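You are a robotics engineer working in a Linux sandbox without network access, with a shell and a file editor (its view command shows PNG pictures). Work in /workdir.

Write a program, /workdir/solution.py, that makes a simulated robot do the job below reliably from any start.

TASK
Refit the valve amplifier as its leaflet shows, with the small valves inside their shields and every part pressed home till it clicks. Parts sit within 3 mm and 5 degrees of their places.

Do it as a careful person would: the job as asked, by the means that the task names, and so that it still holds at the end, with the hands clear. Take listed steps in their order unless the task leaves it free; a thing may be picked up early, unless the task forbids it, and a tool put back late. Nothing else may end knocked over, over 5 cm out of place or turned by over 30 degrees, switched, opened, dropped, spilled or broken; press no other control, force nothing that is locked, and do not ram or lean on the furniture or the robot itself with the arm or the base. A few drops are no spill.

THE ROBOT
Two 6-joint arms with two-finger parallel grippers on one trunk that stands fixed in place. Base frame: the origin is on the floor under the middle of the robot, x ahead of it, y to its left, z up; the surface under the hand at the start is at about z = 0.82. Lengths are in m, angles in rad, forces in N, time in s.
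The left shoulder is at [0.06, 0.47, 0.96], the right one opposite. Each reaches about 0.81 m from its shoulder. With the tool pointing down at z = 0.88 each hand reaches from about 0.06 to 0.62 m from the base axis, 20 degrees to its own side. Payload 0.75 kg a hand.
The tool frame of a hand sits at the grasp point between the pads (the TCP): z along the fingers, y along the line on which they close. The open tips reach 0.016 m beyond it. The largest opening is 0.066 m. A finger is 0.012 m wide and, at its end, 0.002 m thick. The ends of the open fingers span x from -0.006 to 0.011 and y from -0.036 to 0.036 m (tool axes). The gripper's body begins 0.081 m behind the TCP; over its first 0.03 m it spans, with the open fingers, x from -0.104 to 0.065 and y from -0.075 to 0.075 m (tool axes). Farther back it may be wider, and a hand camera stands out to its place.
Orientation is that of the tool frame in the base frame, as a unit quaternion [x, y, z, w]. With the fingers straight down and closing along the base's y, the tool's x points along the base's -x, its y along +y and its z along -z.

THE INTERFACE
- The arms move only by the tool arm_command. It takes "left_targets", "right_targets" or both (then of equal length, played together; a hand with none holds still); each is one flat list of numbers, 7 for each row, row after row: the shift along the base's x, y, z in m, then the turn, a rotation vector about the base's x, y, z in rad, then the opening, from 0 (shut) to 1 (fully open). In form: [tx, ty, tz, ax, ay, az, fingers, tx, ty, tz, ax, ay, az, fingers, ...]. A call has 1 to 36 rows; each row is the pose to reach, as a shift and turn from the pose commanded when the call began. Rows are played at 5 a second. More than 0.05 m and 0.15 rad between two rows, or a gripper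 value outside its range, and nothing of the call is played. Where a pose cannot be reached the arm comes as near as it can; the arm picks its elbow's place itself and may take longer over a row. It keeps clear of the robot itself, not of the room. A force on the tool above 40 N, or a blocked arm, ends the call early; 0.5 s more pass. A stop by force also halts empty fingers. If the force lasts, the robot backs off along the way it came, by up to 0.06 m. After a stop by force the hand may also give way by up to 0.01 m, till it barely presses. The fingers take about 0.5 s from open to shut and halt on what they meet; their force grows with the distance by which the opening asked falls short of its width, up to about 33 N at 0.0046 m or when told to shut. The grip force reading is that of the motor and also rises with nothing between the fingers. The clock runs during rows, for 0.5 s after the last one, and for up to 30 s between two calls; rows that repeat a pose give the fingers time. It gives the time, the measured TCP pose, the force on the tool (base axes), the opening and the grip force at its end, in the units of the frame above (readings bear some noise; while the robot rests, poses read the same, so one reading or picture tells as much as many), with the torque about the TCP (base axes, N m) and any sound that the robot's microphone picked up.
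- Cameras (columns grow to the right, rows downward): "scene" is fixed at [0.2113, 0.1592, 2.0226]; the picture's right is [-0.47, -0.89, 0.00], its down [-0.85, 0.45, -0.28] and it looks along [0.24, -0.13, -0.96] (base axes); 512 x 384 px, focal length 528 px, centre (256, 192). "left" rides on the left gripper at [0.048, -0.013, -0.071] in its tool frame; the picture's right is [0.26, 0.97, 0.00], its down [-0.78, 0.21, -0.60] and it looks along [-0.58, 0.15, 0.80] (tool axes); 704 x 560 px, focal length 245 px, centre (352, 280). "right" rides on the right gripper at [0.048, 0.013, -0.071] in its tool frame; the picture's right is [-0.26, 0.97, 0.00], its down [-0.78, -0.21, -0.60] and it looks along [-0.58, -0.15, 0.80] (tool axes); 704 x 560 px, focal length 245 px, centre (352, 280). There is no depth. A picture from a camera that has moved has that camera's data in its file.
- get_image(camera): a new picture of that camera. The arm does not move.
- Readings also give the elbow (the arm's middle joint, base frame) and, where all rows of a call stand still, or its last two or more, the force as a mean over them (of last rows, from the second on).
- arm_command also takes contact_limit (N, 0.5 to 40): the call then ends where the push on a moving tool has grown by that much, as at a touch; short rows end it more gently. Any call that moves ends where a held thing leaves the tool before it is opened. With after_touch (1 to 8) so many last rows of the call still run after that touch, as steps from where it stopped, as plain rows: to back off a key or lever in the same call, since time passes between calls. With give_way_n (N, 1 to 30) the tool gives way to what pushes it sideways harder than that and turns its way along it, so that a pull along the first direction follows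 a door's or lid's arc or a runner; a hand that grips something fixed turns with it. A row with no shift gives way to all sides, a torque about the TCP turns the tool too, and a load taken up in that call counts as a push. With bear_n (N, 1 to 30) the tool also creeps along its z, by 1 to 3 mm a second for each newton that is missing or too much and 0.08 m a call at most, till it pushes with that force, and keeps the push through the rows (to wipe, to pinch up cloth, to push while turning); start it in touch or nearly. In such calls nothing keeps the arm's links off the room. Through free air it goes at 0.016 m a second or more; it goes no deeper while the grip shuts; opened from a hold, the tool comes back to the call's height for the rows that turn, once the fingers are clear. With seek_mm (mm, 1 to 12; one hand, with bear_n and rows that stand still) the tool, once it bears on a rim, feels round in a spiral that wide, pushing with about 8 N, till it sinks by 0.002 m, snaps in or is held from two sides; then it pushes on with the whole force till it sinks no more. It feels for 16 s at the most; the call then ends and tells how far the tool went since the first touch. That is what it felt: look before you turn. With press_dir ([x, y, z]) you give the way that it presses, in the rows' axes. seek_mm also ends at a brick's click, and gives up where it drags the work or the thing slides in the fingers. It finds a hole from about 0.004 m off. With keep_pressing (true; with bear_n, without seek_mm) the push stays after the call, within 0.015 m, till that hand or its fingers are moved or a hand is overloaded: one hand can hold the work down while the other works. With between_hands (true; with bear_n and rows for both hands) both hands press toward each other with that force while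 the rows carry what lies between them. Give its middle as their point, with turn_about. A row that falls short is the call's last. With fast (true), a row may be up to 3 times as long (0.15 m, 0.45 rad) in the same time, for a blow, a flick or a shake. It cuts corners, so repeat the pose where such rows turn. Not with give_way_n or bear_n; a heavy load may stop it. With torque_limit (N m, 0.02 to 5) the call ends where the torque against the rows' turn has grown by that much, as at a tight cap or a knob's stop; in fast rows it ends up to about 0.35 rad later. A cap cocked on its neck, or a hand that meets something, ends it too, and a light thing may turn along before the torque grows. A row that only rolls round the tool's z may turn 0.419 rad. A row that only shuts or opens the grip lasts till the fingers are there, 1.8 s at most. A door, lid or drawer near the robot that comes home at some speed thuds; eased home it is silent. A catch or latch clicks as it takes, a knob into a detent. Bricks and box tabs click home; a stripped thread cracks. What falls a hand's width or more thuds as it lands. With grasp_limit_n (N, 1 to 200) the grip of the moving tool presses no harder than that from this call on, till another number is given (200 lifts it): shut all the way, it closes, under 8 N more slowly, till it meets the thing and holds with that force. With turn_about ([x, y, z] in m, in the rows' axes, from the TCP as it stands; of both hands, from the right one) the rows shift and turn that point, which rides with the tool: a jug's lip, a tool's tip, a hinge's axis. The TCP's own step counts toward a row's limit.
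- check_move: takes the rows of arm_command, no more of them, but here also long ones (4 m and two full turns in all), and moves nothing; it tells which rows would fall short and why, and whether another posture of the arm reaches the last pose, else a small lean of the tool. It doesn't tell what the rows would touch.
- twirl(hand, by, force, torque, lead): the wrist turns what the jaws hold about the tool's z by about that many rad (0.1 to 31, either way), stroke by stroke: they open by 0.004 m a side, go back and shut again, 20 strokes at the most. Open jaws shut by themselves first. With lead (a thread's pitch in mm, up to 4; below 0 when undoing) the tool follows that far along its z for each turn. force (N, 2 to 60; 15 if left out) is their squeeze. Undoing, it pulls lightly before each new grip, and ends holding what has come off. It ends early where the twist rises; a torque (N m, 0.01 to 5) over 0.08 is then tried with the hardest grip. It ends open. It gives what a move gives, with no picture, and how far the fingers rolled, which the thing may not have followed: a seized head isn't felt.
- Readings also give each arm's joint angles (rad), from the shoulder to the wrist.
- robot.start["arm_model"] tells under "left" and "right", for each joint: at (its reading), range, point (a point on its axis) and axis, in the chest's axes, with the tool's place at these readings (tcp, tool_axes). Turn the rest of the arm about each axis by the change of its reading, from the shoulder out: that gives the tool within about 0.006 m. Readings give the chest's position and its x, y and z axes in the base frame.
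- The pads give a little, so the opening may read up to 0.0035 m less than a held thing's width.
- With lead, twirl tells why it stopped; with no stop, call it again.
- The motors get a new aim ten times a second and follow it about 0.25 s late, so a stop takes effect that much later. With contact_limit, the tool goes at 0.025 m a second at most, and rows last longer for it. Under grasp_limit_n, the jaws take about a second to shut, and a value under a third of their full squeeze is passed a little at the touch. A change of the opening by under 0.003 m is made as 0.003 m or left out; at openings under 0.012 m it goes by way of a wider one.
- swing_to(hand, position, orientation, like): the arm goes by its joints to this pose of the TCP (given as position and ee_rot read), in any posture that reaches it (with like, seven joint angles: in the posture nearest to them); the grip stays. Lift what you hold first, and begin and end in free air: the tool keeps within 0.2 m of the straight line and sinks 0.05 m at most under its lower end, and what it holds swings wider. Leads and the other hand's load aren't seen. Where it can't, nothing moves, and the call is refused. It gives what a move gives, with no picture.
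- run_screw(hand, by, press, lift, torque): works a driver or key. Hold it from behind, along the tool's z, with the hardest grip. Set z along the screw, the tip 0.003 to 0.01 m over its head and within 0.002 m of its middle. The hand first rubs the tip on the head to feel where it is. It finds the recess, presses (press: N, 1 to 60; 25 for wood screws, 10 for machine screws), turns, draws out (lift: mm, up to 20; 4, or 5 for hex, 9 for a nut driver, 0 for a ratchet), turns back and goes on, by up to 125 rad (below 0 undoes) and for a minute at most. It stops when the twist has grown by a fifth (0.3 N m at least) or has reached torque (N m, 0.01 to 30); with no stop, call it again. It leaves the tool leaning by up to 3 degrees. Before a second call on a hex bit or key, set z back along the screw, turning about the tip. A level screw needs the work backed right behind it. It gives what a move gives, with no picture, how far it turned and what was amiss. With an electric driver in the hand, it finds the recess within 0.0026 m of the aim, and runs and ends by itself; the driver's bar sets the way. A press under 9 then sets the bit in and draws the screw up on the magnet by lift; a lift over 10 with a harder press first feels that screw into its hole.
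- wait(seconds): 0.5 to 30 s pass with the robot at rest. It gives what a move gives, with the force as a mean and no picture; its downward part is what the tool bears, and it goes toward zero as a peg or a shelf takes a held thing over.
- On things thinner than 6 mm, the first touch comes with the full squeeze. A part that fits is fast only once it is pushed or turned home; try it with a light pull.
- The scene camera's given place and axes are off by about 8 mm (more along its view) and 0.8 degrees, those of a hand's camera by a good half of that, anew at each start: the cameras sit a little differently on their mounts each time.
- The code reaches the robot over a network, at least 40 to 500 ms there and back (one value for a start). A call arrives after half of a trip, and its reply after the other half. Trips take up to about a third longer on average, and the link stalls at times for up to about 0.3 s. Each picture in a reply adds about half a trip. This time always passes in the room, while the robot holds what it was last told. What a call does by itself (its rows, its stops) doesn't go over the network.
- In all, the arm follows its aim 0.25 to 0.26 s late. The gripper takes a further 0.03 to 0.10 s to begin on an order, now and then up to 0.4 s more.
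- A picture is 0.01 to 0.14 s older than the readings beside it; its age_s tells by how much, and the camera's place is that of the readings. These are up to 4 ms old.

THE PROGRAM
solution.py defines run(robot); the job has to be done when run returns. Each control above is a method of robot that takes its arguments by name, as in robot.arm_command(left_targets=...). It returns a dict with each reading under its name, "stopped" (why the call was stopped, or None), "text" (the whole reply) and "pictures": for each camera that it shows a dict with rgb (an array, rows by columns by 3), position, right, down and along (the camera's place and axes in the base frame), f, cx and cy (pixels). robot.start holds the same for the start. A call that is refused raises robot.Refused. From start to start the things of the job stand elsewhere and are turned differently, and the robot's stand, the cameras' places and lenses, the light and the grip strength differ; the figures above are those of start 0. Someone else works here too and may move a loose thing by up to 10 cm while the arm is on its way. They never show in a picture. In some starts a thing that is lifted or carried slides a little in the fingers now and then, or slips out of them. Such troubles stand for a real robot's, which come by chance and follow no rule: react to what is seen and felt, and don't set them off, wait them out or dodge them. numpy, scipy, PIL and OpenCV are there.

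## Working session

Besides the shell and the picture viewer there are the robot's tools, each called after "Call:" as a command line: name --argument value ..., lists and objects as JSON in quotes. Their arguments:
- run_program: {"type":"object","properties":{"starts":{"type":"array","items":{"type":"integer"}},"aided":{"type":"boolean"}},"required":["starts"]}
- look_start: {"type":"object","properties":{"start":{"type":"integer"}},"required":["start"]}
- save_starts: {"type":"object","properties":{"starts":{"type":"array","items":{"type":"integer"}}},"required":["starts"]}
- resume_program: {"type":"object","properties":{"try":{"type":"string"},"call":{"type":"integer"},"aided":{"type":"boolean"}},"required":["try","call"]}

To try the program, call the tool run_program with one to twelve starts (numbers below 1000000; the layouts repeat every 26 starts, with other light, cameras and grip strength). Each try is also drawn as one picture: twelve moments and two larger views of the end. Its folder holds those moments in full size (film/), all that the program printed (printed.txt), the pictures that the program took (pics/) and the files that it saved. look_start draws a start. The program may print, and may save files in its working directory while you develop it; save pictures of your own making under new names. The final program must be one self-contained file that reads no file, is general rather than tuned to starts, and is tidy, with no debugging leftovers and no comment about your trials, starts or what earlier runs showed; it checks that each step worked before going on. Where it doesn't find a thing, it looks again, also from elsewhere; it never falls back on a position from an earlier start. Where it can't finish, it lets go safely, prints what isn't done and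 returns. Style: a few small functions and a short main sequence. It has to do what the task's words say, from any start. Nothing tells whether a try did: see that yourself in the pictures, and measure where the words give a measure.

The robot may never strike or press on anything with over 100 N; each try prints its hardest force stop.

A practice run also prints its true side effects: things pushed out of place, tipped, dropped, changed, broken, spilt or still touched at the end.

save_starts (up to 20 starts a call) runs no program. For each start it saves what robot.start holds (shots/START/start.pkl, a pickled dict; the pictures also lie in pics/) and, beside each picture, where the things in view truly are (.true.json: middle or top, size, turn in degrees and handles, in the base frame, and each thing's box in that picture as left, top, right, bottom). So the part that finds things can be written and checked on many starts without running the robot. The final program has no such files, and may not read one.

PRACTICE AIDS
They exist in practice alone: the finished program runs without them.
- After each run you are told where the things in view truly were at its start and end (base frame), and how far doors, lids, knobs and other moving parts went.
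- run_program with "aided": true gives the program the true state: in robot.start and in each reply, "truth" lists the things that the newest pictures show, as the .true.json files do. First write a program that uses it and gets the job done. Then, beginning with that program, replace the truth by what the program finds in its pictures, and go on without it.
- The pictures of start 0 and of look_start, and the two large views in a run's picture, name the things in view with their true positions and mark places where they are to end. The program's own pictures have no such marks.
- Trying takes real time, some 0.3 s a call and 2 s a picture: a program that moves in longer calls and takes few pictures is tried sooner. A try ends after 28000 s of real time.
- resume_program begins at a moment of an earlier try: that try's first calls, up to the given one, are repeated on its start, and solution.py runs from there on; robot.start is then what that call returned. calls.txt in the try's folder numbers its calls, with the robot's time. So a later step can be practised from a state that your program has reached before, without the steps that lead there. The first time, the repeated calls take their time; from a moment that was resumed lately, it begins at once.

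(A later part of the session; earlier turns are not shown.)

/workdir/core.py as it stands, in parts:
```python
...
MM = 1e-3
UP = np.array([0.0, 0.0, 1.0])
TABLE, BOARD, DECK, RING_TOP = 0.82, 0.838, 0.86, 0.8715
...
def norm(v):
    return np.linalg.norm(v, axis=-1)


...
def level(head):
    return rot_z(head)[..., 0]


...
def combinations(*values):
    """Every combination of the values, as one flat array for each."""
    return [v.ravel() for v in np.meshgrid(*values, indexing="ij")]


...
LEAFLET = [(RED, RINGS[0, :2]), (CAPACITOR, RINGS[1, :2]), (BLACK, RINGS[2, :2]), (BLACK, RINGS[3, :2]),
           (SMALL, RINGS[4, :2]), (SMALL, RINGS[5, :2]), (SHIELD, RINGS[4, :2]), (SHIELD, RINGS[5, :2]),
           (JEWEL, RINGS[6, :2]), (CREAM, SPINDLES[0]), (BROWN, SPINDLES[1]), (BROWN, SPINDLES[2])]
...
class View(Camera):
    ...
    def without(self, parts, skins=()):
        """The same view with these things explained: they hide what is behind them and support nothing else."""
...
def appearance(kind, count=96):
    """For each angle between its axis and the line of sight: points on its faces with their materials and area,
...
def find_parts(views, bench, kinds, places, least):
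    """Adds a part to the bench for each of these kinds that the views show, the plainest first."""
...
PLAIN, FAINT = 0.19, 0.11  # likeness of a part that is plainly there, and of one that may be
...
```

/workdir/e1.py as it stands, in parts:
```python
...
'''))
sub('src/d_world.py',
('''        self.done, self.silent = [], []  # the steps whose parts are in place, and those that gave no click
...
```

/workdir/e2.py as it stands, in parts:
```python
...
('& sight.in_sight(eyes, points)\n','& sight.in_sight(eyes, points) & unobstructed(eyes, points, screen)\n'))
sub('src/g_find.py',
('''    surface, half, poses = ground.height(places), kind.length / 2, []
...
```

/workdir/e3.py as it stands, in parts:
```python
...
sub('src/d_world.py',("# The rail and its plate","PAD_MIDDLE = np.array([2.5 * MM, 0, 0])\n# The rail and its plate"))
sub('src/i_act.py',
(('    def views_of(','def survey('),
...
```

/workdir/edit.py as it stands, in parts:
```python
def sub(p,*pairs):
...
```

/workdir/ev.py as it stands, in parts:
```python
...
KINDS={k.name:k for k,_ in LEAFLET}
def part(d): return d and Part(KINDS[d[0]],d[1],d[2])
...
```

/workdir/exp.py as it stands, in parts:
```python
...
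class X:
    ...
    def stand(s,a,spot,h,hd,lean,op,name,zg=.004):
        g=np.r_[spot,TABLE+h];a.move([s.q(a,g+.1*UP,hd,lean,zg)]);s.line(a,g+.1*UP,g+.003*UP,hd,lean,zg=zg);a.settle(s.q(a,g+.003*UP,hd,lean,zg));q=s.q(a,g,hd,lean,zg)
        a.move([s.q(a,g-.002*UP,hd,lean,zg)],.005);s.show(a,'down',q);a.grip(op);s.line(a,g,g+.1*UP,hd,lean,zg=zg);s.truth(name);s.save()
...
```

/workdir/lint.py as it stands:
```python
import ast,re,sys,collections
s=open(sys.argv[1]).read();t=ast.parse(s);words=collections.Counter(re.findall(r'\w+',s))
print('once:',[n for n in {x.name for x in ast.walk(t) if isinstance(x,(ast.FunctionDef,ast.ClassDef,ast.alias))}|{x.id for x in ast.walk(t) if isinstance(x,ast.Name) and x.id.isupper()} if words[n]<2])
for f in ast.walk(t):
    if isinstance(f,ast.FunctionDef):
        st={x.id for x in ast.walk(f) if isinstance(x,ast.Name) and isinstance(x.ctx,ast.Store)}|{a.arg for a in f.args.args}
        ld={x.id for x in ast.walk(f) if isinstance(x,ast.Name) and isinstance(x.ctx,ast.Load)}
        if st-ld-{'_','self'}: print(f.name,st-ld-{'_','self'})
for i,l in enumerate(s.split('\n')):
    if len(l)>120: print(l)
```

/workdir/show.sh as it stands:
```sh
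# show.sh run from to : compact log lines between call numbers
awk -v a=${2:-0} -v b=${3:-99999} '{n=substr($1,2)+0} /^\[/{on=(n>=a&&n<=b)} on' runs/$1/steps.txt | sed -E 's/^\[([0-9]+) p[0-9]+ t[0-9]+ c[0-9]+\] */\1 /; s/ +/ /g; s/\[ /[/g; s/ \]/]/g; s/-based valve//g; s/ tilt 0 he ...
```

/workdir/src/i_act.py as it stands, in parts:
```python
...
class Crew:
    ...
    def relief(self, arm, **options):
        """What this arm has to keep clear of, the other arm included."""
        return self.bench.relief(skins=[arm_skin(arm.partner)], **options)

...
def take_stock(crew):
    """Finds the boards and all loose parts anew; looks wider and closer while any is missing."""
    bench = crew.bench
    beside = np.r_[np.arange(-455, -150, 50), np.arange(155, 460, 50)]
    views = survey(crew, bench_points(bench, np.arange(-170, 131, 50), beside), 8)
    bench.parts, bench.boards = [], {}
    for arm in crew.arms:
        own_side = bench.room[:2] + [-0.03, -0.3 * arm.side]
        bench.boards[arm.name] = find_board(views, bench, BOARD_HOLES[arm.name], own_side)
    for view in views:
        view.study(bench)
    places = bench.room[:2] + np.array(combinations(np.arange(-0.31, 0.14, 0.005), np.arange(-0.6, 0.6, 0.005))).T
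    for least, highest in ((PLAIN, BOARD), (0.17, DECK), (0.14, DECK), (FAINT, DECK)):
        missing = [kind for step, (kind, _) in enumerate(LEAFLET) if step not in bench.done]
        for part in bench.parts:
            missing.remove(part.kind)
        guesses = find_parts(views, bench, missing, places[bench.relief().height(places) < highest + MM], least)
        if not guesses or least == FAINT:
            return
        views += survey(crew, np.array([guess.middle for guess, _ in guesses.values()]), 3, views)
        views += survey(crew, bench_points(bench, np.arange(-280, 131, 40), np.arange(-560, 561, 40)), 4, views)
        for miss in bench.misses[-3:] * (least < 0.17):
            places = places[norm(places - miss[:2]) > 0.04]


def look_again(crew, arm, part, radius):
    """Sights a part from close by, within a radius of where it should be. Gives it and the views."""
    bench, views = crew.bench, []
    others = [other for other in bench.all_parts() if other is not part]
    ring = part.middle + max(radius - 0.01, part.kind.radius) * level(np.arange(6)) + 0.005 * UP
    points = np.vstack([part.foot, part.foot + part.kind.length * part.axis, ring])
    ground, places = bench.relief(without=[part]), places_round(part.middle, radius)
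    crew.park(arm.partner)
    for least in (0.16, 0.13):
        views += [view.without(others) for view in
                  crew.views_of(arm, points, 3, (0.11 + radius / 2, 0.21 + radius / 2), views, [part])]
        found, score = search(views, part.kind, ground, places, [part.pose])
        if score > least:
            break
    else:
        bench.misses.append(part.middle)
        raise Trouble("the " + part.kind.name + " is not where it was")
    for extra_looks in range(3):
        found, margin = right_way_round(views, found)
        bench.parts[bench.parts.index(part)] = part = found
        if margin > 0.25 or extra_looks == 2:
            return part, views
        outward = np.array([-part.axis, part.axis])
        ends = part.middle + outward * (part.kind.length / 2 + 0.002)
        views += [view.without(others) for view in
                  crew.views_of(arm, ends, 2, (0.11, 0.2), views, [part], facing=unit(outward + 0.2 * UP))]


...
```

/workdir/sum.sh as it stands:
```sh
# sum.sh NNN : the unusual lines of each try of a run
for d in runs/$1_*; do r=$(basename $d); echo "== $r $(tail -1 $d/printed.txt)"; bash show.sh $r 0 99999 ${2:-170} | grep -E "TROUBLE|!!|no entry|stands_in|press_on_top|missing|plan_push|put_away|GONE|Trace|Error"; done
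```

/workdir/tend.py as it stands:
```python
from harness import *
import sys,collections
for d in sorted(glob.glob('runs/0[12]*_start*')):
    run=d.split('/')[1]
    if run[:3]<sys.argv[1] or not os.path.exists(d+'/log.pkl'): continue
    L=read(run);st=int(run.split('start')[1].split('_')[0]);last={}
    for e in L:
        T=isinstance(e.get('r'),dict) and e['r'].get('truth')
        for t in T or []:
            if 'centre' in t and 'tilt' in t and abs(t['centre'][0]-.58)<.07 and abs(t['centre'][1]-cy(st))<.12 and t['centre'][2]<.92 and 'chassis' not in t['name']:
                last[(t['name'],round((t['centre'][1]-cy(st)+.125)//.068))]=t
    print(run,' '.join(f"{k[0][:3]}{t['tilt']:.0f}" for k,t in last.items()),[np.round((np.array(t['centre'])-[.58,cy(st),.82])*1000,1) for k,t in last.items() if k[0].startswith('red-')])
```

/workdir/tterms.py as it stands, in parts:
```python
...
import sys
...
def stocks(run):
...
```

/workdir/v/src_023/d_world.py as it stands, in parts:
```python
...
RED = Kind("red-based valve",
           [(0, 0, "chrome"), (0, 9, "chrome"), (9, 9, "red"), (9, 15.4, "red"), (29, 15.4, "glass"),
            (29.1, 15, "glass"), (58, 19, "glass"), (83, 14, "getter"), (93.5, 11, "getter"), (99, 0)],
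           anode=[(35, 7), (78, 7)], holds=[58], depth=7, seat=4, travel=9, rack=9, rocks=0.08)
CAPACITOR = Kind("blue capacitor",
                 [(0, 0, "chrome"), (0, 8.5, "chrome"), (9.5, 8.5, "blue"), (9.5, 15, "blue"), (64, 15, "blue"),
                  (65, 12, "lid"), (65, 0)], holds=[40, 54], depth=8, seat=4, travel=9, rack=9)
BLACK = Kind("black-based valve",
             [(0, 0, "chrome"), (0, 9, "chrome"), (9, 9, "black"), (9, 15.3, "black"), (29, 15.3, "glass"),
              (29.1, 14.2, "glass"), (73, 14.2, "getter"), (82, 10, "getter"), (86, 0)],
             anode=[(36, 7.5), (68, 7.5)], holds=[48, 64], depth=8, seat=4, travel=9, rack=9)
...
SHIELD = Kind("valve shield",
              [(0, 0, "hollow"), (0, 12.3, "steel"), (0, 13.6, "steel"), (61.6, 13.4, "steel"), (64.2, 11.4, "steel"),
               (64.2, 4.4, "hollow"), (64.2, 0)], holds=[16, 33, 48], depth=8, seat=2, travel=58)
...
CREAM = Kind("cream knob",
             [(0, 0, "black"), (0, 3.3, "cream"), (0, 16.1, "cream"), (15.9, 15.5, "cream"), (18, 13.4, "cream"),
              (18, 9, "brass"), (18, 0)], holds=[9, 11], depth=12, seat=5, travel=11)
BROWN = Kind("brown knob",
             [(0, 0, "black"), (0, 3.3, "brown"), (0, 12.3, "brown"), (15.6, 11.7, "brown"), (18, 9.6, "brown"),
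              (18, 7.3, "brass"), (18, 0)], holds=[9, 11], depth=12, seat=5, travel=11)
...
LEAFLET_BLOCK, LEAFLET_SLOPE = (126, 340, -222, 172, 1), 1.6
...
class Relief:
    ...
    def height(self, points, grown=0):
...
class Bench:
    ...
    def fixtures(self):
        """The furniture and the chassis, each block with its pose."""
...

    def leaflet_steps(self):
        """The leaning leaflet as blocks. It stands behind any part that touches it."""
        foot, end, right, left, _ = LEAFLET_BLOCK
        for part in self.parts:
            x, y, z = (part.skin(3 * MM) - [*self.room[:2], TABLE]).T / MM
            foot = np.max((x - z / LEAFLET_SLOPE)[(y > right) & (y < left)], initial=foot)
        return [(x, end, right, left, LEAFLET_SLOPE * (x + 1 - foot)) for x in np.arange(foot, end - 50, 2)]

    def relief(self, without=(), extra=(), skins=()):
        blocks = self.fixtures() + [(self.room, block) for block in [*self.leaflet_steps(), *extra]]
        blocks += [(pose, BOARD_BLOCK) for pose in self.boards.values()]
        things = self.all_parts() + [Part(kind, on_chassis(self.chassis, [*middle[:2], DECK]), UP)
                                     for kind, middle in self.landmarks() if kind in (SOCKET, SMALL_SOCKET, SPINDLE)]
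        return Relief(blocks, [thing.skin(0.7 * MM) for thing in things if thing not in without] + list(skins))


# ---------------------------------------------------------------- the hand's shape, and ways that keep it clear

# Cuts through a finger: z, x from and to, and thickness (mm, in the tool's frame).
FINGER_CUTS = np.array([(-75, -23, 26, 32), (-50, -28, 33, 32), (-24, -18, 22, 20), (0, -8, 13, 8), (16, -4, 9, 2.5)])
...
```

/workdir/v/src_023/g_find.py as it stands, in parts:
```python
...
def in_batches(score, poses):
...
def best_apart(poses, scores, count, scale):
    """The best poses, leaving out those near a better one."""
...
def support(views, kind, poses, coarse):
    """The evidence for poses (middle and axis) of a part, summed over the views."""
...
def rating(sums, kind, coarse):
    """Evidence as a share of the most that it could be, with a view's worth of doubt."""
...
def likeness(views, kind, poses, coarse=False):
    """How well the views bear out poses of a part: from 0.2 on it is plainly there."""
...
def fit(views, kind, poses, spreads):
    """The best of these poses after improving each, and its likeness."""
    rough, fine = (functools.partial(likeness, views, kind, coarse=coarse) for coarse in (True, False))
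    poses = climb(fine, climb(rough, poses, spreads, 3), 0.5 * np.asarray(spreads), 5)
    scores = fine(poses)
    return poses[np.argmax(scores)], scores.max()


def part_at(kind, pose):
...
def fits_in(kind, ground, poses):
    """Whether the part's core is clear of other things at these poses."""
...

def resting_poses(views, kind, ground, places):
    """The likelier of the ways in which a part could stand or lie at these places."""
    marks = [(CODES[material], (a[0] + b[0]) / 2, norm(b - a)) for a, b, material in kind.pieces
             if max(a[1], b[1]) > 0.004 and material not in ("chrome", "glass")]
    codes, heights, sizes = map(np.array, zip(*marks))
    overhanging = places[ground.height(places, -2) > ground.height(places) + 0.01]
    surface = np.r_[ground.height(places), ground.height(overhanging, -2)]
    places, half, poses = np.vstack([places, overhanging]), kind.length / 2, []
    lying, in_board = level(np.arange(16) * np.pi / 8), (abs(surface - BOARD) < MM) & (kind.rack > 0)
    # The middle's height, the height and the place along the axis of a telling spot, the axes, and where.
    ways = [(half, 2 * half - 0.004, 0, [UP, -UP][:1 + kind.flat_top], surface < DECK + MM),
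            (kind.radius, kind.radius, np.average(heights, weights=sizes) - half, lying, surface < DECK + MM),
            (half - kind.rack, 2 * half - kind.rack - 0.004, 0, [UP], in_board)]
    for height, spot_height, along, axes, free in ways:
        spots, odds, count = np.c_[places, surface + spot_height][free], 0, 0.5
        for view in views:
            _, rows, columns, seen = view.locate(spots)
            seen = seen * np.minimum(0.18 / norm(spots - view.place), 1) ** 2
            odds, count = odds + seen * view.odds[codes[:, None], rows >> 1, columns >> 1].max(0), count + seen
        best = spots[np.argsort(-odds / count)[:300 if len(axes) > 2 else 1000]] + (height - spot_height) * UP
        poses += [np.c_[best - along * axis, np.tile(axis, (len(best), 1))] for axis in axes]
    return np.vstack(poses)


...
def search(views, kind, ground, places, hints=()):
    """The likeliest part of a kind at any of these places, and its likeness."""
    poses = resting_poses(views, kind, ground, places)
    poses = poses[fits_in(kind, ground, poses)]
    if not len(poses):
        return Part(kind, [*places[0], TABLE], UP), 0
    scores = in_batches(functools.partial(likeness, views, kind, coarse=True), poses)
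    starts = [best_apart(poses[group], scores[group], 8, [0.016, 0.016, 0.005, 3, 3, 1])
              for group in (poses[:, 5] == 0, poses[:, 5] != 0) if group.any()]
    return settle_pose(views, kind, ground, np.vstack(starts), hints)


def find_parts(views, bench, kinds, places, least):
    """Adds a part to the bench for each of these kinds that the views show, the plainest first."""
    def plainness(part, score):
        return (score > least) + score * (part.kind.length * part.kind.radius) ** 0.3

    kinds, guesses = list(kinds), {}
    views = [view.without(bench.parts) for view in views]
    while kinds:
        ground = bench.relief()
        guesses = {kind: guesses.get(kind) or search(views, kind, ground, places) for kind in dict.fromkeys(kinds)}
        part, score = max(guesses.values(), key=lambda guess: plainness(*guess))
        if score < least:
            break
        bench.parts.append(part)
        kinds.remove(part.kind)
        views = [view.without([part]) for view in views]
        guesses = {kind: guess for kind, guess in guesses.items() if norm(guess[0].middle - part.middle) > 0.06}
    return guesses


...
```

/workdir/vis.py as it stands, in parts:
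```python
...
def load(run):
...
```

View /workdir/v/m.jpg

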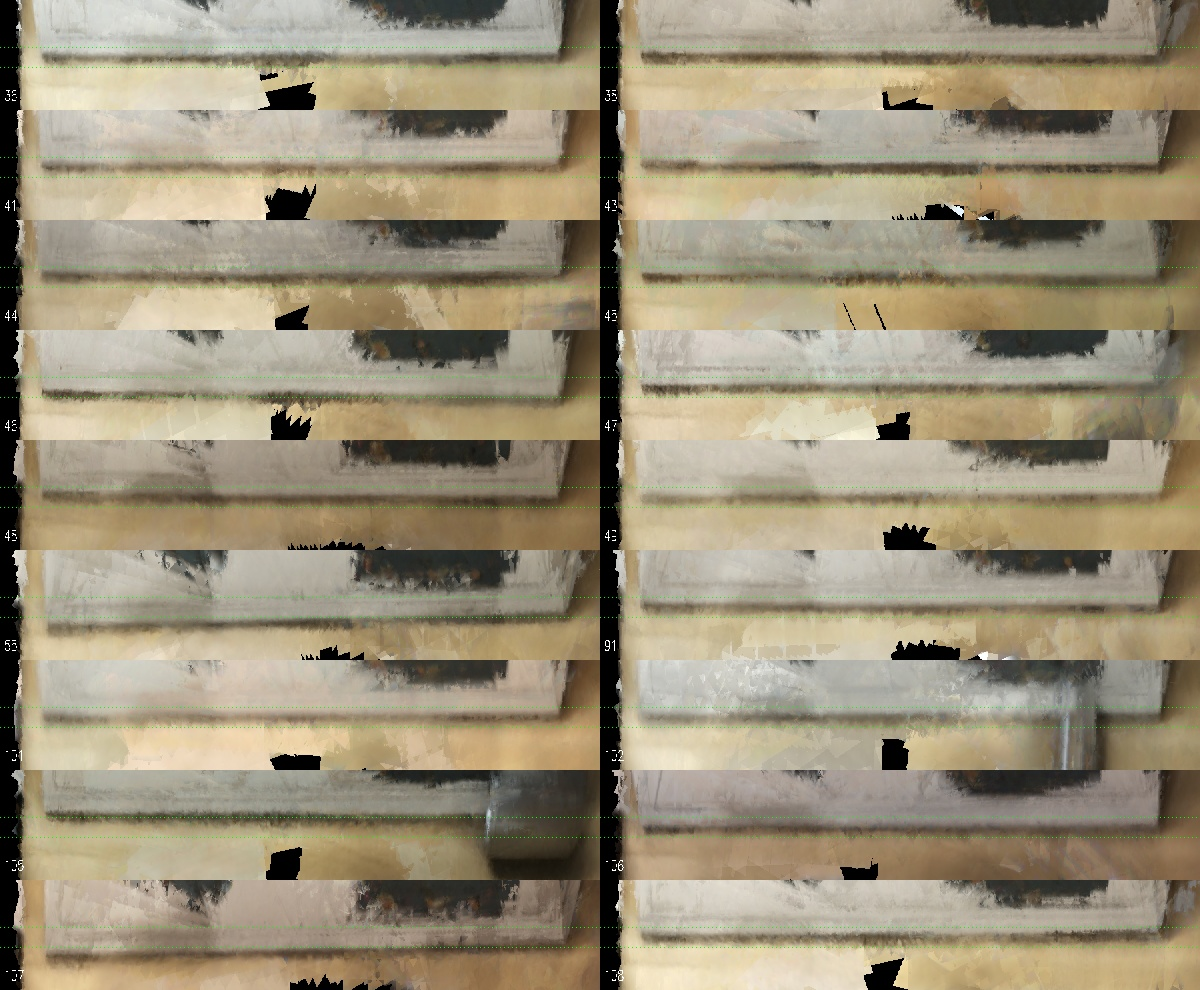

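```bash
cd /workdir && python - <<'E'
from edit import sub
sub('src/d_world.py',
('''    def leaflet_steps(self):
        """The leaning leaflet as blocks. It stands behind any part that touches it."""
        foot, end, right, left, _ = LEAFLET_BLOCK
''','''    def leaflet_steps(self, foot):
        """The leaning leaflet as blocks. It stands behind any part that touches it."""
        _, end, right, left, _ = LEAFLET_BLOCK
'''),
('''    def relief(self, without=(), extra=(), skins=()):
        blocks = self.fixtures() + [(self.room, block) for block in [*self.leaflet_steps(), *extra]]
''','''    def relief(self, without=(), extra=(), skins=(), leaflet=LEAFLET_BLOCK[0]):
        blocks = self.fixtures() + [(self.room, block) for block in [*self.leaflet_steps(leaflet), *extra]]
'''),
('''if thing not in without] + list(skins))
''','''if thing not in without] + list(skins))

    def ground(self, without=()):
        """What a part may rest on, with the leaflet as far back as it may stand."""
        return self.relief(without, leaflet=LEAFLET_BLOCK[0] + 14)
'''))
sub('src/g_find.py',("        ground = bench.relief()\n","        ground = bench.ground()\n"))
sub('src/i_act.py',("places[bench.relief().height(places)","places[bench.ground().height(places)"),
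("ground, places = bench.relief(without=[part]), places_round","ground, places = bench.ground([part]), places_round"))
E
python build.py
cat > trank.py <<'E'
from tterms import *
out=[]
for d in sorted(glob.glob('runs/'+sys.argv[1]+'_*')):
    run=d.split('/')[1];st=int(run.split('start')[1]);n,b,V=next(stocks(run));V=V[:16]
    extra={'025_start101':(CREAM,(-51.1,-205.7,16.1),-173),'025_start105':(SHIELD,(125.5,-197.5,13.6),-90)}.get(run)
    if extra:
        b.parts=b.parts[:-1]+[part_at(extra[0],np.r_[np.r_[b.room[:2],TABLE]+MM*np.array(extra[1]),level(np.radians(extra[2]))])]
    allp=list(b.parts)
    for p in allp:
        kind=p.kind
        if kind in(RED,CAPACITOR,BLACK,BROWN) and p.axis[2]>.9: continue
        b.parts=[o for o in allp if o is not p];W=[v.without(b.parts) for v in V];g=b.ground()
        places = b.room[:2] + np.array(combinations(np.arange(-0.31, 0.14, 0.005), np.arange(-0.6, 0.6, 0.005))).T
        places=places[g.height(places)<BOARD+MM]
        P=resting_poses(W,kind,g,places);P=P[fits_in(kind,g,P)];P=P[(P[:,5]==0)==(abs(p.axis[2])<.5)]
        S=np.concatenate([support(W,kind,P[i:i+1500],True) for i in range(0,len(P),1500)],1)
        out.append((run,kind.name,p.pose,P,S))
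pickle.dump(out,open(f'v/rank_{sys.argv[2]}.pkl','wb'))
E
(python trank.py '022' a & python trank.py '02[35]' b; wait) 2>&1 | tail -5
cat > trank2.py <<'E'
from ev import *
O=pickle.load(open('v/rank_a.pkl','rb'))+pickle.load(open('v/rank_b.pkl','rb'))
F={'now':lambda c,e:.6*c+.72*e,'fine':lambda c,e:.35*c+1.17*e,'c.2':lambda c,e:.2*c+1.44*e,'edge':lambda c,e:e,'cap':lambda c,e:np.minimum(.6*c,1.5*e)+.72*e}
R=[]
for run,name,pose,P,S in O:
    a1,l1=(np.mean(v) for v in appearance(KINDS[name])[3:]);c,e=S[0]/(S[2]+a1),S[1]/(S[3]+l1);r=[]
    for f in F.values():
        B=best_apart(P,f(c,e),40,[0.016, 0.016, 0.005, 3, 3, 1]);near=(norm(B[:,:3]-pose[:3])<.012)&(abs(B[:,3:]@pose[3:])>.85)
        r.append(np.argmax(near) if near.any() else 99)
    R.append(r)
    if max(r[:3]+r[4:])>0: print(run,name,round(pose[5],1),[int(x) for x in r])
R=np.array(R);print(len(R),list(F),(R>0).sum(0),(R>7).sum(0))
E
python trank2.py
```

```text
022_start41 cream knob 0.0 [5, 0, 0, 0, 0]
022_start45 cream knob 1.0 [1, 0, 0, 0, 0]
025_start101 cream knob 0.0 [32, 99, 99, 99, 5]
025_start107 red pilot jewel 0.0 [0, 0, 0, 99, 99]
120 ['now', 'fine', 'c.2', 'edge', 'cap'] [3 1 1 4 2] [1 1 1 3 1]
```

```bash
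cd /workdir && python - <<'E'
from edit import sub
sub('src/g_find.py',
('''        best = spots[np.argsort(-odds / count)[:300 if len(axes) > 2 else 1000]] + (height - spot_height) * UP
''','''        best = striking(spots, odds / count)[:500 if len(axes) > 2 else 1500] + (height - spot_height) * UP
'''),
('''def resting_poses(''','''def striking(spots, odds):
    """The spots, first those whose odds stand out most from their neighbourhood, as a patch of glare does not."""
    cells = np.unique(spots[:, :2] // 0.06 @ [100, 1], return_inverse=True)[1]
    around = np.bincount(cells, odds) / np.bincount(cells)
    return spots[np.argsort(0.7 * around[cells] - odds)]


def resting_poses('''),
('''    scores = in_batches(functools.partial(likeness, views, kind, coarse=True), poses)
''','''    scores = in_batches(lambda batch: rating(support(views, kind, batch, True), kind, False), poses)
'''),
('''    """The best of these poses after improving each, and its likeness."""
''','''    """The best of these poses after improving each, and its likeness; colours count only along with edges."""
'''),
('''    scores = fine(poses)
    return poses[np.argmax(scores)]''','''    sums = support(views, kind, poses, False)
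    scores = np.minimum(rating(sums, kind, False), 2.2 * rating(sums * [[0], [1], [1], [1]], kind, False))
    return poses[np.argmax(scores)]'''))
sub('src/i_act.py',
('''        if margin > 0.25 or extra_looks == 2:
''','''        ends_seen = extra_looks > 0 or abs(part.axis[2]) > 0.5
        if ends_seen and margin > 0.3 or extra_looks == 2:
'''))
E
python build.py; (python trank.py '022' a & python trank.py '02[35]' b; wait) 2>&1 | tail -5; python trank2.py
```

```text
022_start41 cream knob 0.0 [6, 0, 0, 0, 0]
022_start45 cream knob 1.0 [1, 0, 0, 0, 0]
025_start101 cream knob 0.0 [6, 0, 0, 0, 0]
025_start107 red pilot jewel 0.0 [0, 0, 0, 99, 19]
120 ['now', 'fine', 'c.2', 'edge', 'cap'] [3 0 0 7 1] [0 0 0 3 1]
```

```bash
cd /workdir && cat > treg.py <<'E'
from tterms import *
for d in sorted(glob.glob('runs/'+sys.argv[1]+'_*')):
    run=d.split('/')[1];n,b,V=next(stocks(run));old=list(b.parts);b.parts=[];t=time.process_time()
    places = b.room[:2] + np.array(combinations(np.arange(-0.31, 0.14, 0.005), np.arange(-0.6, 0.6, 0.005))).T
    g=find_parts(V[:16],b,[k for k,_ in LEAFLET],places[b.ground().height(places)<BOARD+MM],PLAIN)
    odd=[(p.kind.name,((p.middle-np.r_[b.room[:2],TABLE])*1000).round(),p.axis.round(1)) for p in b.parts if not any(o.kind is p.kind and norm(o.middle-p.middle)<.006 and abs(o.axis@p.axis)>.95 for o in old)]
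    print(run,len(b.parts),[(k.name,round(s,2)) for k,(p,s) in g.items()],odd,round(time.process_time()-t))
E
(python treg.py '022' & python treg.py '02[35]'; wait) 2>&1 | tail -25; python lint.py core.py
```

```text
Still running in the background as job /tmp/bash_jobs.1000/b6afa68eb621 (pid 4406).
```

```bash
cat /tmp/bash_jobs.1000/b6afa68eb621/stdout
```

```text
022_start36 12 [] [] 65
022_start38 12 [] [] 76
022_start41 12 [] [] 53
022_start43 12 [] [] 57
022_start44 12 [] [] 68
022_start45 12 [] [] 62
023_start46 12 [] [] 68
023_start47 12 [] [] 56
023_start48 12 [] [] 63
023_start49 12 [] [] 61
023_start55 12 [] [] 66
023_start91 12 [] [] 60
025_start101 12 [] [('cream knob', array([ -50., -205.,   16.]), array([1. , 0.2, 0. ]))] 55
025_start102 12 [] [] 60
025_start105 12 [] [('valve shield', array([ 122., -198.,   15.]), array([-0.,  1.,  0.]))] 61
025_start106 12 [] [] 85
025_start107 12 [] [] 63
025_start108 12 [] [] 61
once: ['numpy']
```

Call:
run_program --starts '[109,110,111,112,113,114]' --aided true

```text
start 109: the program ran to its end; ended at 2025 s after 739 calls; force stops 0; side effects: none; picture: runs/026_start109/film.png
truly, at the start (base frame, m): red-based valve middle [0.564, 0.346, 0.878], turned -83.0 degrees; blue capacitor middle [0.573, 0.275, 0.861], turned -83.0 degrees; black-based valve middle [0.582, 0.204, 0.872], turned -83.0 degrees; black-based valve middle [0.525, 0.196, 0.872], turned -83.0 degrees; small valve middle [0.507, 0.339, 0.858], turned -83.0 degrees; small valve middle [0.516, 0.268, 0.858], turned -83.0 degrees; valve shield middle [0.529, -0.288, 0.852], turned 90.0 degrees; valve shield middle [0.582, -0.216, 0.852], turned -169.0 degrees; red pilot jewel middle [0.579, -0.365, 0.846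], turned -90.0 degrees; cream knob middle [0.493, -0.161, 0.837], turned 70.0 degrees; brown knob middle [0.466, -0.285, 0.832], turned 100.0 degrees; brown knob middle [0.45, -0.376, 0.829], turned -28.0 degrees; padded envelope middle [0.35, -0.81, 0.827], turned -88.0 degrees; valve board middle [0.544, 0.271, 0.829], turned -83.0 degrees; thank-you card middle [0.58, -0.71, 0.82], turned -90.0 degrees; amplifier chassis middle [0.58, -0.005, 0.864], turned -90.0 degrees
truly, at the end (base frame, m): red-based valve middle [0.627, 0.02, 0.914], turned -23.0 degrees; blue capacitor middle [0.627, -0.047, 0.897], turned 62.0 degrees; black-based valve middle [0.572, -0.097, 0.907], turned -113.0 degrees; black-based valve middle [0.572, -0.027, 0.907], turned -173.0 degrees; valve shield middle [0.572, 0.103, 0.895], turned -165.0 degrees; valve shield middle [0.572, 0.043, 0.895], turned -171.0 degrees; red pilot jewel middle [0.522, 0.103, 0.882], turned 19.0 degrees; cream knob middle [0.523, 0.043, 0.874], turned -25.0 degrees; brown knob middle [0.522, -0.027, 0.874], turned -68.0 degrees; brown knob middle [0.522, -0.097, 0.874], turned 165.0 degrees; postal scale tare button middle [0.525, 0.48, 0.849], slid to -0.0 (shut 0.0, open 0.003); postal scale power switch middle [0.524, 0.645, 0.851], turned to -10.0 degrees (shut -10.0, open 10.0); padded envelope middle [0.35, -0.81, 0.827], turned -88.0 degrees; knob board middle [0.551, -0.293, 0.829], turned -90.0 degrees; valve board middle [0.544, 0.271, 0.829], turned -83.0 degrees; thank-you card middle [0.58, -0.71, 0.82], turned -90.0 degrees
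truly, parts that move: postal scale tare button slides from 0 (shut) to 3 (open) mm: -0 at the start, -0 to -0 on the way, -0 at the end; postal scale power switch turns from -10 (shut) to 10 (open) degrees: -10 at the start, -10 to -10 on the way, -10 at the end; barcode scanner power switch turns from -10 (shut) to 10 (open) degrees: -10 at the start, -10 to -10 on the way, -10 at the end; impulse sealer timer dial turns from 0 (shut) to 120 (open) degrees: 0 at the start, 0 to 0 on the way, 0 at the end; impulse sealer arm turns from -48 (shut) to 0 (open) degrees: -48 at the start, -48 to -48 on the way, -48 at the end; tape gun tape roll turns from 0 (shut) to 360 (open) degrees: 0 at the start, 0 to 0 on the way, 0 at the end
Trouble: the fingers missed the cream knob
calls 739 pics 199 cpu 307 real 4620 MB 432

start 110: the program ran to its end; ended at 1715 s after 670 calls; force stops 0; side effects: none; picture: runs/026_start110/film.png
truly, at the start (base frame, m): red-based valve middle [0.594, 0.342, 0.878], turned -90.0 degrees; blue capacitor middle [0.594, 0.27, 0.861], turned -90.0 degrees; black-based valve middle [0.594, 0.198, 0.872], turned -90.0 degrees; black-based valve middle [0.441, 0.173, 0.835], turned -87.0 degrees; small valve middle [0.536, 0.342, 0.858], turned -90.0 degrees; small valve middle [0.492, 0.38, 0.83], turned 157.0 degrees; valve shield middle [0.626, -0.205, 0.852], turned -95.0 degrees; valve shield middle [0.58, -0.267, 0.852], turned -1.0 degrees; red pilot jewel middle [0.55, -0.398, 0.829], turned -94.0 degrees; cream knob middle [0.561, -0.172, 0.835], turned -179.0 degrees; brown knob middle [0.558, -0.318, 0.847], turned 80.0 degrees; brown knob middle [0.578, -0.357, 0.847], turned -90.0 degrees;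 padded envelope middle [0.35, -0.81, 0.827], turned -88.0 degrees; thank-you card middle [0.58, -0.71, 0.82], turned -90.0 degrees; valve board middle [0.565, 0.27, 0.829], turned -90.0 degrees; amplifier chassis middle [0.58, -0.005, 0.864], turned -90.0 degrees
truly, at the end (base frame, m): red-based valve middle [0.627, 0.02, 0.914], turned -40.0 degrees; blue capacitor middle [0.627, -0.047, 0.897], turned 66.0 degrees; black-based valve middle [0.572, -0.028, 0.907], turned -80.0 degrees; black-based valve middle [0.573, -0.098, 0.907], turned 27.0 degrees; small valve middle [0.572, 0.103, 0.893], turned -71.0 degrees; small valve middle [0.572, 0.043, 0.893], turned 102.0 degrees; valve shield middle [0.572, 0.043, 0.895], turned 162.0 degrees; valve shield middle [0.572, 0.103, 0.895], turned 109.0 degrees; red pilot jewel middle [0.522, 0.103, 0.882], turned -123.0 degrees; cream knob middle [0.523, 0.043, 0.874], turned 111.0 degrees; brown knob middle [0.522, -0.027, 0.874], turned 130.0 degrees; brown knob middle [0.522, -0.097, 0.874], turned -70.0 degrees; padded envelope middle [0.35, -0.81, 0.827], turned -88.0 degrees; thank-you card middle [0.58, -0.71, 0.82], turned -90.0 degrees
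truly, parts that move: barcode scanner power switch turns from -10 (shut) to 10 (open) degrees: -10 at the start, -10 to -10 on the way, -10 at the end; impulse sealer arm turns from -48 (shut) to 0 (open) degrees: -48 at the start, -48 to -48 on the way, -48 at the end; postal scale tare button slides from 0 (shut) to 3 (open) mm: -0 at the start, -0 to -0 on the way, -0 at the end; postal scale power switch turns from -10 (shut) to 10 (open) degrees: -10 at the start, -10 to -10 on the way, -10 at the end; impulse sealer timer dial turns from 0 (shut) to 120 (open) degrees: 0 at the start, 0 to 0 on the way, 0 at the end
calls 670 pics 165 cpu 247 real 4039 MB 402

start 111: the program ran to its end; ended at 1576 s after 644 calls; force stops 0; side effects: none; picture: runs/026_start111/film.png
truly, at the start (base frame, m): red-based valve middle [0.571, 0.342, 0.878], turned -83.0 degrees; blue capacitor middle [0.579, 0.27, 0.861], turned -83.0 degrees; black-based valve middle [0.587, 0.198, 0.872], turned -83.0 degrees; black-based valve middle [0.529, 0.192, 0.872], turned -83.0 degrees; small valve middle [0.513, 0.335, 0.858], turned -83.0 degrees; small valve middle [0.521, 0.263, 0.858], turned -83.0 degrees; valve shield middle [0.65, -0.2, 0.852], turned -138.0 degrees; valve shield middle [0.652, -0.259, 0.852], turned 19.0 degrees; red pilot jewel middle [0.636, -0.357, 0.846], turned -90.0 degrees; cream knob middle [0.572, -0.188, 0.847], turned 63.0 degrees; brown knob middle [0.554, -0.259, 0.847], turned -34.0 degrees; brown knob middle [0.571, -0.318, 0.847], turned -58.0 degrees; padded envelope middle [0.35, -0.81, 0.827], turned -88.0 degrees; postal scale power switch middle [0.525, 0.645, 0.851], turned to -10.0 degrees (shut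 -10.0, open 10.0); thank-you card middle [0.58, -0.71, 0.82], turned -90.0 degrees; postal scale tare button middle [0.525, 0.48, 0.849], slid to -0.0 (shut 0.0, open 0.003)
truly, at the end (base frame, m): red-based valve middle [0.627, 0.02, 0.914], turned -33.0 degrees; blue capacitor middle [0.627, -0.048, 0.897], turned 77.0 degrees; black-based valve middle [0.573, -0.098, 0.907], turned -6.0 degrees; black-based valve middle [0.572, -0.027, 0.907], turned -44.0 degrees; small valve middle [0.572, 0.103, 0.893], turned -84.0 degrees; valve shield middle [0.572, 0.043, 0.895], turned 165.0 degrees; valve shield middle [0.572, 0.103, 0.895], turned -166.0 degrees; red pilot jewel middle [0.522, 0.103, 0.882], turned -125.0 degrees; cream knob middle [0.523, 0.043, 0.874], turned 34.0 degrees; brown knob middle [0.522, -0.097, 0.874], turned -24.0 degrees; brown knob middle [0.522, -0.027, 0.874], turned -87.0 degrees; postal scale tare button middle [0.525, 0.48, 0.849], slid to -0.0 (shut 0.0, open 0.003); postal scale power switch middle [0.525, 0.645, 0.851], turned to -10.0 degrees (shut -10.0, open 10.0); padded envelope middle [0.35, -0.81, 0.827], turned -88.0 degrees; valve board middle [0.549, 0.267, 0.829], turned -83.0 degrees; postal scale middle [0.65, 0.56, 0.843], turned -90.0 degrees
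truly, parts that move: postal scale power switch turns from -10 (shut) to 10 (open) degrees: -10 at the start, -10 to -10 on the way, -10 at the end; postal scale tare button slides from 0 (shut) to 3 (open) mm: -0 at the start, -0 to -0 on the way, -0 at the end; barcode scanner power switch turns from -10 (shut) to 10 (open) degrees: -10 at the start, -10 to -10 on the way, -10 at the end; impulse sealer arm turns from -48 (shut) to 0 (open) degrees: -48 at the start, -48 to -48 on the way, -48 at the end; impulse sealer timer dial turns from 0 (shut) to 120 (open) degrees: 0 at the start, 0 to 0 on the way, 0 at the end
calls 644 pics 147 cpu 231 real 3581 MB 402

start 112: the program ran to its end; ended at 1610 s after 646 calls; force stops 1, the hardest at 42 N; side effects: none; picture: runs/026_start112/film.png
truly, at the start (base frame, m): red-based valve middle [0.578, 0.334, 0.878], turned -88.0 degrees; blue capacitor middle [0.58, 0.262, 0.861], turned -88.0 degrees; black-based valve middle [0.582, 0.19, 0.872], turned -88.0 degrees; black-based valve middle [0.524, 0.188, 0.872], turned -88.0 degrees; small valve middle [0.52, 0.332, 0.858], turned -88.0 degrees; small valve middle [0.522, 0.26, 0.858], turned -88.0 degrees; valve shield middle [0.593, -0.213, 0.852], turned 90.0 degrees; valve shield middle [0.616, -0.265, 0.87], turned -88.0 degrees; red pilot jewel middle [0.619, -0.337, 0.846], turned -88.0 degrees; cream knob middle [0.542, -0.19, 0.847], turned 70.0 degrees; brown knob middle [0.558, -0.267, 0.847], turned -88.0 degrees; brown knob middle [0.561, -0.339, 0.847], turned -88.0 degrees; postal scale power switch middle [0.524, 0.645, 0.851], turned to -10.0 degrees (shut -10.0, open 10.0); amplifier chassis middle [0.58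, -0.005, 0.864], turned -90.0 degrees; knob board middle [0.587, -0.266, 0.829], turned -88.0 degrees; postal scale middle [0.65, 0.56, 0.843], turned -90.0 degrees
truly, at the end (base frame, m): red-based valve middle [0.628, 0.019, 0.914], turned -38.0 degrees; blue capacitor middle [0.627, -0.047, 0.897], turned 19.0 degrees; black-based valve middle [0.572, -0.097, 0.907], turned -129.0 degrees; black-based valve middle [0.572, -0.027, 0.907], turned -49.0 degrees; small valve middle [0.572, 0.103, 0.894], turned -89.0 degrees; valve shield middle [0.572, 0.043, 0.895], turned -165.0 degrees; valve shield middle [0.572, 0.103, 0.895], turned -60.0 degrees; red pilot jewel middle [0.522, 0.103, 0.882], turned -115.0 degrees; cream knob middle [0.523, 0.043, 0.874], turned 30.0 degrees; brown knob middle [0.522, -0.027, 0.874], turned -118.0 degrees; brown knob middle [0.522, -0.097, 0.874], turned -47.0 degrees; postal scale power switch middle [0.524, 0.645, 0.851], turned to -10.0 degrees (shut -10.0, open 10.0); padded envelope middle [0.35, -0.81, 0.827], turned -88.0 degrees; valve board middle [0.55, 0.262, 0.829], turned -89.0 degrees; postal scale middle [0.65, 0.56, 0.843], turned -90.0 degrees; thank-you card middle [0.58, -0.71, 0.82], turned -90.0 degrees
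truly, parts that move: postal scale power switch turns from -10 (shut) to 10 (open) degrees: -10 at the start, -10 to -10 on the way, -10 at the end; barcode scanner power switch turns from -10 (shut) to 10 (open) degrees: -10 at the start, -10 to -10 on the way, -10 at the end; postal scale tare button slides from 0 (shut) to 3 (open) mm: -0 at the start, -0 to -0 on the way, -0 at the end; impulse sealer timer dial turns from 0 (shut) to 120 (open) degrees: 0 at the start, 0 to 0 on the way, 0 at the end; impulse sealer arm turns from -48 (shut) to 0 (open) degrees: -48 at the start, -48 to -48 on the way, -48 at the end
calls 646 pics 145 cpu 236 real 3773 MB 400

start 113: the program ran to its end; ended at 1370 s after 579 calls; force stops 0; side effects: none; picture: runs/026_start113/film.png
truly, at the start (base frame, m): red-based valve middle [0.562, 0.304, 0.878], turned -84.0 degrees; blue capacitor middle [0.569, 0.232, 0.861], turned -84.0 degrees; black-based valve middle [0.576, 0.161, 0.872], turned -84.0 degrees; black-based valve middle [0.519, 0.155, 0.872], turned -84.0 degrees; small valve middle [0.504, 0.298, 0.858], turned -84.0 degrees; small valve middle [0.511, 0.226, 0.858], turned -84.0 degrees; valve shield middle [0.62, -0.283, 0.852], turned -115.0 degrees; valve shield middle [0.631, -0.339, 0.87], turned -93.0 degrees; red pilot jewel middle [0.628, -0.411, 0.846], turned -93.0 degrees; cream knob middle [0.558, -0.233, 0.847], turned -60.0 degrees; brown knob middle [0.552, -0.368, 0.847], turned 55.0 degrees; brown knob middle [0.564, -0.426, 0.847], turned 119.0 degrees; postal scale power switch middle [0.524, 0.595, 0.851], turned to -10.0 degrees (shut -10.0, open 10.0); postal scale tare button middle [0.525, 0.43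, 0.849], slid to -0.0 (shut 0.0, open 0.003); amplifier chassis middle [0.58, -0.055, 0.864], turned -90.0 degrees; postal scale middle [0.65, 0.51, 0.843], turned -90.0 degrees
truly, at the end (base frame, m): red-based valve middle [0.627, -0.03, 0.914], turned -142.0 degrees; blue capacitor middle [0.627, -0.097, 0.897], turned 78.0 degrees; black-based valve middle [0.573, -0.146, 0.907], turned 89.0 degrees; black-based valve middle [0.573, -0.078, 0.907], turned -154.0 degrees; valve shield middle [0.572, -0.007, 0.895], turned -178.0 degrees; valve shield middle [0.572, 0.053, 0.895], turned -54.0 degrees; red pilot jewel middle [0.522, 0.053, 0.882], turned -94.0 degrees; cream knob middle [0.523, -0.007, 0.874], turned -80.0 degrees; brown knob middle [0.522, -0.077, 0.874], turned 63.0 degrees; brown knob middle [0.522, -0.147, 0.874], turned 105.0 degrees; postal scale power switch middle [0.524, 0.595, 0.851], turned to -10.0 degrees (shut -10.0, open 10.0); postal scale tare button middle [0.525, 0.43, 0.849], slid to -0.0 (shut 0.0, open 0.003); knob board middle [0.6, -0.338, 0.829], turned -94.0 degrees; postal scale middle [0.65, 0.51, 0.843], turned -90.0 degrees; padded envelope middle [0.35, -0.86, 0.827], turned -88.0 degrees
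truly, parts that move: postal scale power switch turns from -10 (shut) to 10 (open) degrees: -10 at the start, -10 to -10 on the way, -10 at the end; postal scale tare button slides from 0 (shut) to 3 (open) mm: -0 at the start, -0 to -0 on the way, -0 at the end; barcode scanner power switch turns from -10 (shut) to 10 (open) degrees: -10 at the start, -10 to -10 on the way, -10 at the end; impulse sealer timer dial turns from 0 (shut) to 120 (open) degrees: 0 at the start, 0 to 0 on the way, 0 at the end; impulse sealer arm turns from -48 (shut) to 0 (open) degrees: -48 at the start, -48 to -48 on the way, -48 at the end; tape gun tape roll turns from 0 (shut) to 360 (open) degrees: 0 at the start, 0 to 0 on the way, 0 at the end
calls 579 pics 131 cpu 187 real 3196 MB 402

start 114: the program ran to its end; ended at 1605 s after 631 calls; force stops 0; side effects: none; picture: runs/026_start114/film.png
truly, at the start (base frame, m): red-based valve middle [0.6, 0.344, 0.878], turned -97.0 degrees; blue capacitor middle [0.592, 0.272, 0.861], turned -97.0 degrees; black-based valve middle [0.583, 0.201, 0.872], turned -97.0 degrees; black-based valve middle [0.525, 0.207, 0.872], turned -97.0 degrees; small valve middle [0.529, 0.398, 0.83], turned 105.0 degrees; small valve middle [0.534, 0.279, 0.858], turned -97.0 degrees; valve shield middle [0.612, -0.222, 0.87], turned -94.0 degrees; valve shield middle [0.606, -0.293, 0.87], turned -94.0 degrees; red pilot jewel middle [0.601, -0.365, 0.846], turned -94.0 degrees; cream knob middle [0.554, -0.217, 0.847], turned -94.0 degrees; brown knob middle [0.56, -0.264, 0.847], turned 134.0 degrees; brown knob middle [0.543, -0.361, 0.847], turned -94.0 degrees; postal scale power switch middle [0.525, 0.645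, 0.851], turned to -10.0 degrees (shut -10.0, open 10.0); amplifier chassis middle [0.58, -0.005, 0.864], turned -90.0 degrees; knob board middle [0.577, -0.291, 0.829], turned -94.0 degrees; postal scale tare button middle [0.525, 0.48, 0.849], slid to -0.0 (shut 0.0, open 0.003)
truly, at the end (base frame, m): red-based valve middle [0.627, 0.02, 0.914], turned -49.0 degrees; blue capacitor middle [0.627, -0.047, 0.897], turned 64.0 degrees; black-based valve middle [0.572, -0.097, 0.907], turned -126.0 degrees; black-based valve middle [0.572, -0.027, 0.907], turned 173.0 degrees; small valve middle [0.572, 0.103, 0.893], turned -97.0 degrees; valve shield middle [0.572, 0.043, 0.895], turned -171.0 degrees; valve shield middle [0.572, 0.103, 0.895], turned -42.0 degrees; red pilot jewel middle [0.522, 0.103, 0.882], turned -159.0 degrees; cream knob middle [0.523, 0.043, 0.874], turned -175.0 degrees; brown knob middle [0.522, -0.097, 0.874], turned 164.0 degrees; brown knob middle [0.522, -0.027, 0.874], turned -44.0 degrees; postal scale tare button middle [0.525, 0.48, 0.849], slid to -0.0 (shut 0.0, open 0.003); padded envelope middle [0.35, -0.81, 0.827], turned -88.0 degrees; thank-you card middle [0.58, -0.71, 0.82], turned -90.0 degrees; valve board middle [0.562, 0.276, 0.829], turned -97.0 degrees; knob board middle [0.577, -0.291, 0.829], turned -94.0 degrees
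truly, parts that move: postal scale power switch turns from -10 (shut) to 10 (open) degrees: -10 at the start, -10 to -10 on the way, -10 at the end; postal scale tare button slides from 0 (shut) to 3 (open) mm: -0 at the start, -0 to -0 on the way, -0 at the end; barcode scanner power switch turns from -10 (shut) to 10 (open) degrees: -10 at the start, -10 to -10 on the way, -10 at the end; impulse sealer timer dial turns from 0 (shut) to 120 (open) degrees: 0 at the start, 0 to 0 on the way, 0 at the end; impulse sealer arm turns from -48 (shut) to 0 (open) degrees: -48 at the start, -48 to -48 on the way, -48 at the end
calls 631 pics 144 cpu 225 real 3679 MB 402
```

```bash
cd /workdir; bash sum.sh 026; python tend.py 026
```

```text
== 026_start109 calls 739 pics 199 cpu 307 real 4620 MB 432
76 missing [('cream knob [39.1 270.2 16.1] tilt 90 head -1', np.float64(0.17))]
520 TROUBLE fit_part the fingers missed the cream knob
== 026_start110 calls 670 pics 165 cpu 247 real 4039 MB 402
377 no entry [0. 0. 0.]
399 no entry [0. 0. 0.]
471 plan_push 2.2 ('right', array([-27.93, 1.94, 0.]))
575 no entry [0. 0. 0.]
== 026_start111 calls 644 pics 147 cpu 231 real 3581 MB 402
== 026_start112 calls 646 pics 145 cpu 236 real 3773 MB 400
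374 !! left stopped in row 3 (left hand): the force on the tool passed its limit at 42 N (the readings
388 stands_in_seat True
403 press_on_top True
== 026_start113 calls 579 pics 131 cpu 187 real 3196 MB 402
414 stands_in_seat True
431 press_on_top True
== 026_start114 calls 631 pics 144 cpu 225 real 3679 MB 402
301 plan_push 5.1 ('left', array([-68.25, 25.9 , 0.]))
026_start109 red0 blu0 bla0 bla0 sma0 sma0 val0 val0 red0 cre0 bro0 bro0 [array([47., 25., 94.])]
026_start110 red0 blu0 bla1 bla2 sma1 sma1 val0 val0 red0 cre0 bro0 bro0 [array([47., 25., 94.])]
026_start111 red0 blu1 bla0 bla1 sma0 sma0 val0 val0 red0 cre0 bro0 bro0 [array([47., 25., 94.])]
026_start112 red1 blu0 bla0 bla1 sma2 sma0 val0 val0 red0 cre0 bro0 bro0 [array([48., 24., 94.])]
026_start113 red0 blu1 bla1 bla1 sma0 sma0 val0 val0 red0 cre0 bro0 bro0 [array([47., 25., 94.])]
026_start114 red0 blu0 bla0 bla0 sma0 sma0 val0 val0 red0 cre0 bro0 bro0 [array([47., 25., 94.])]
```

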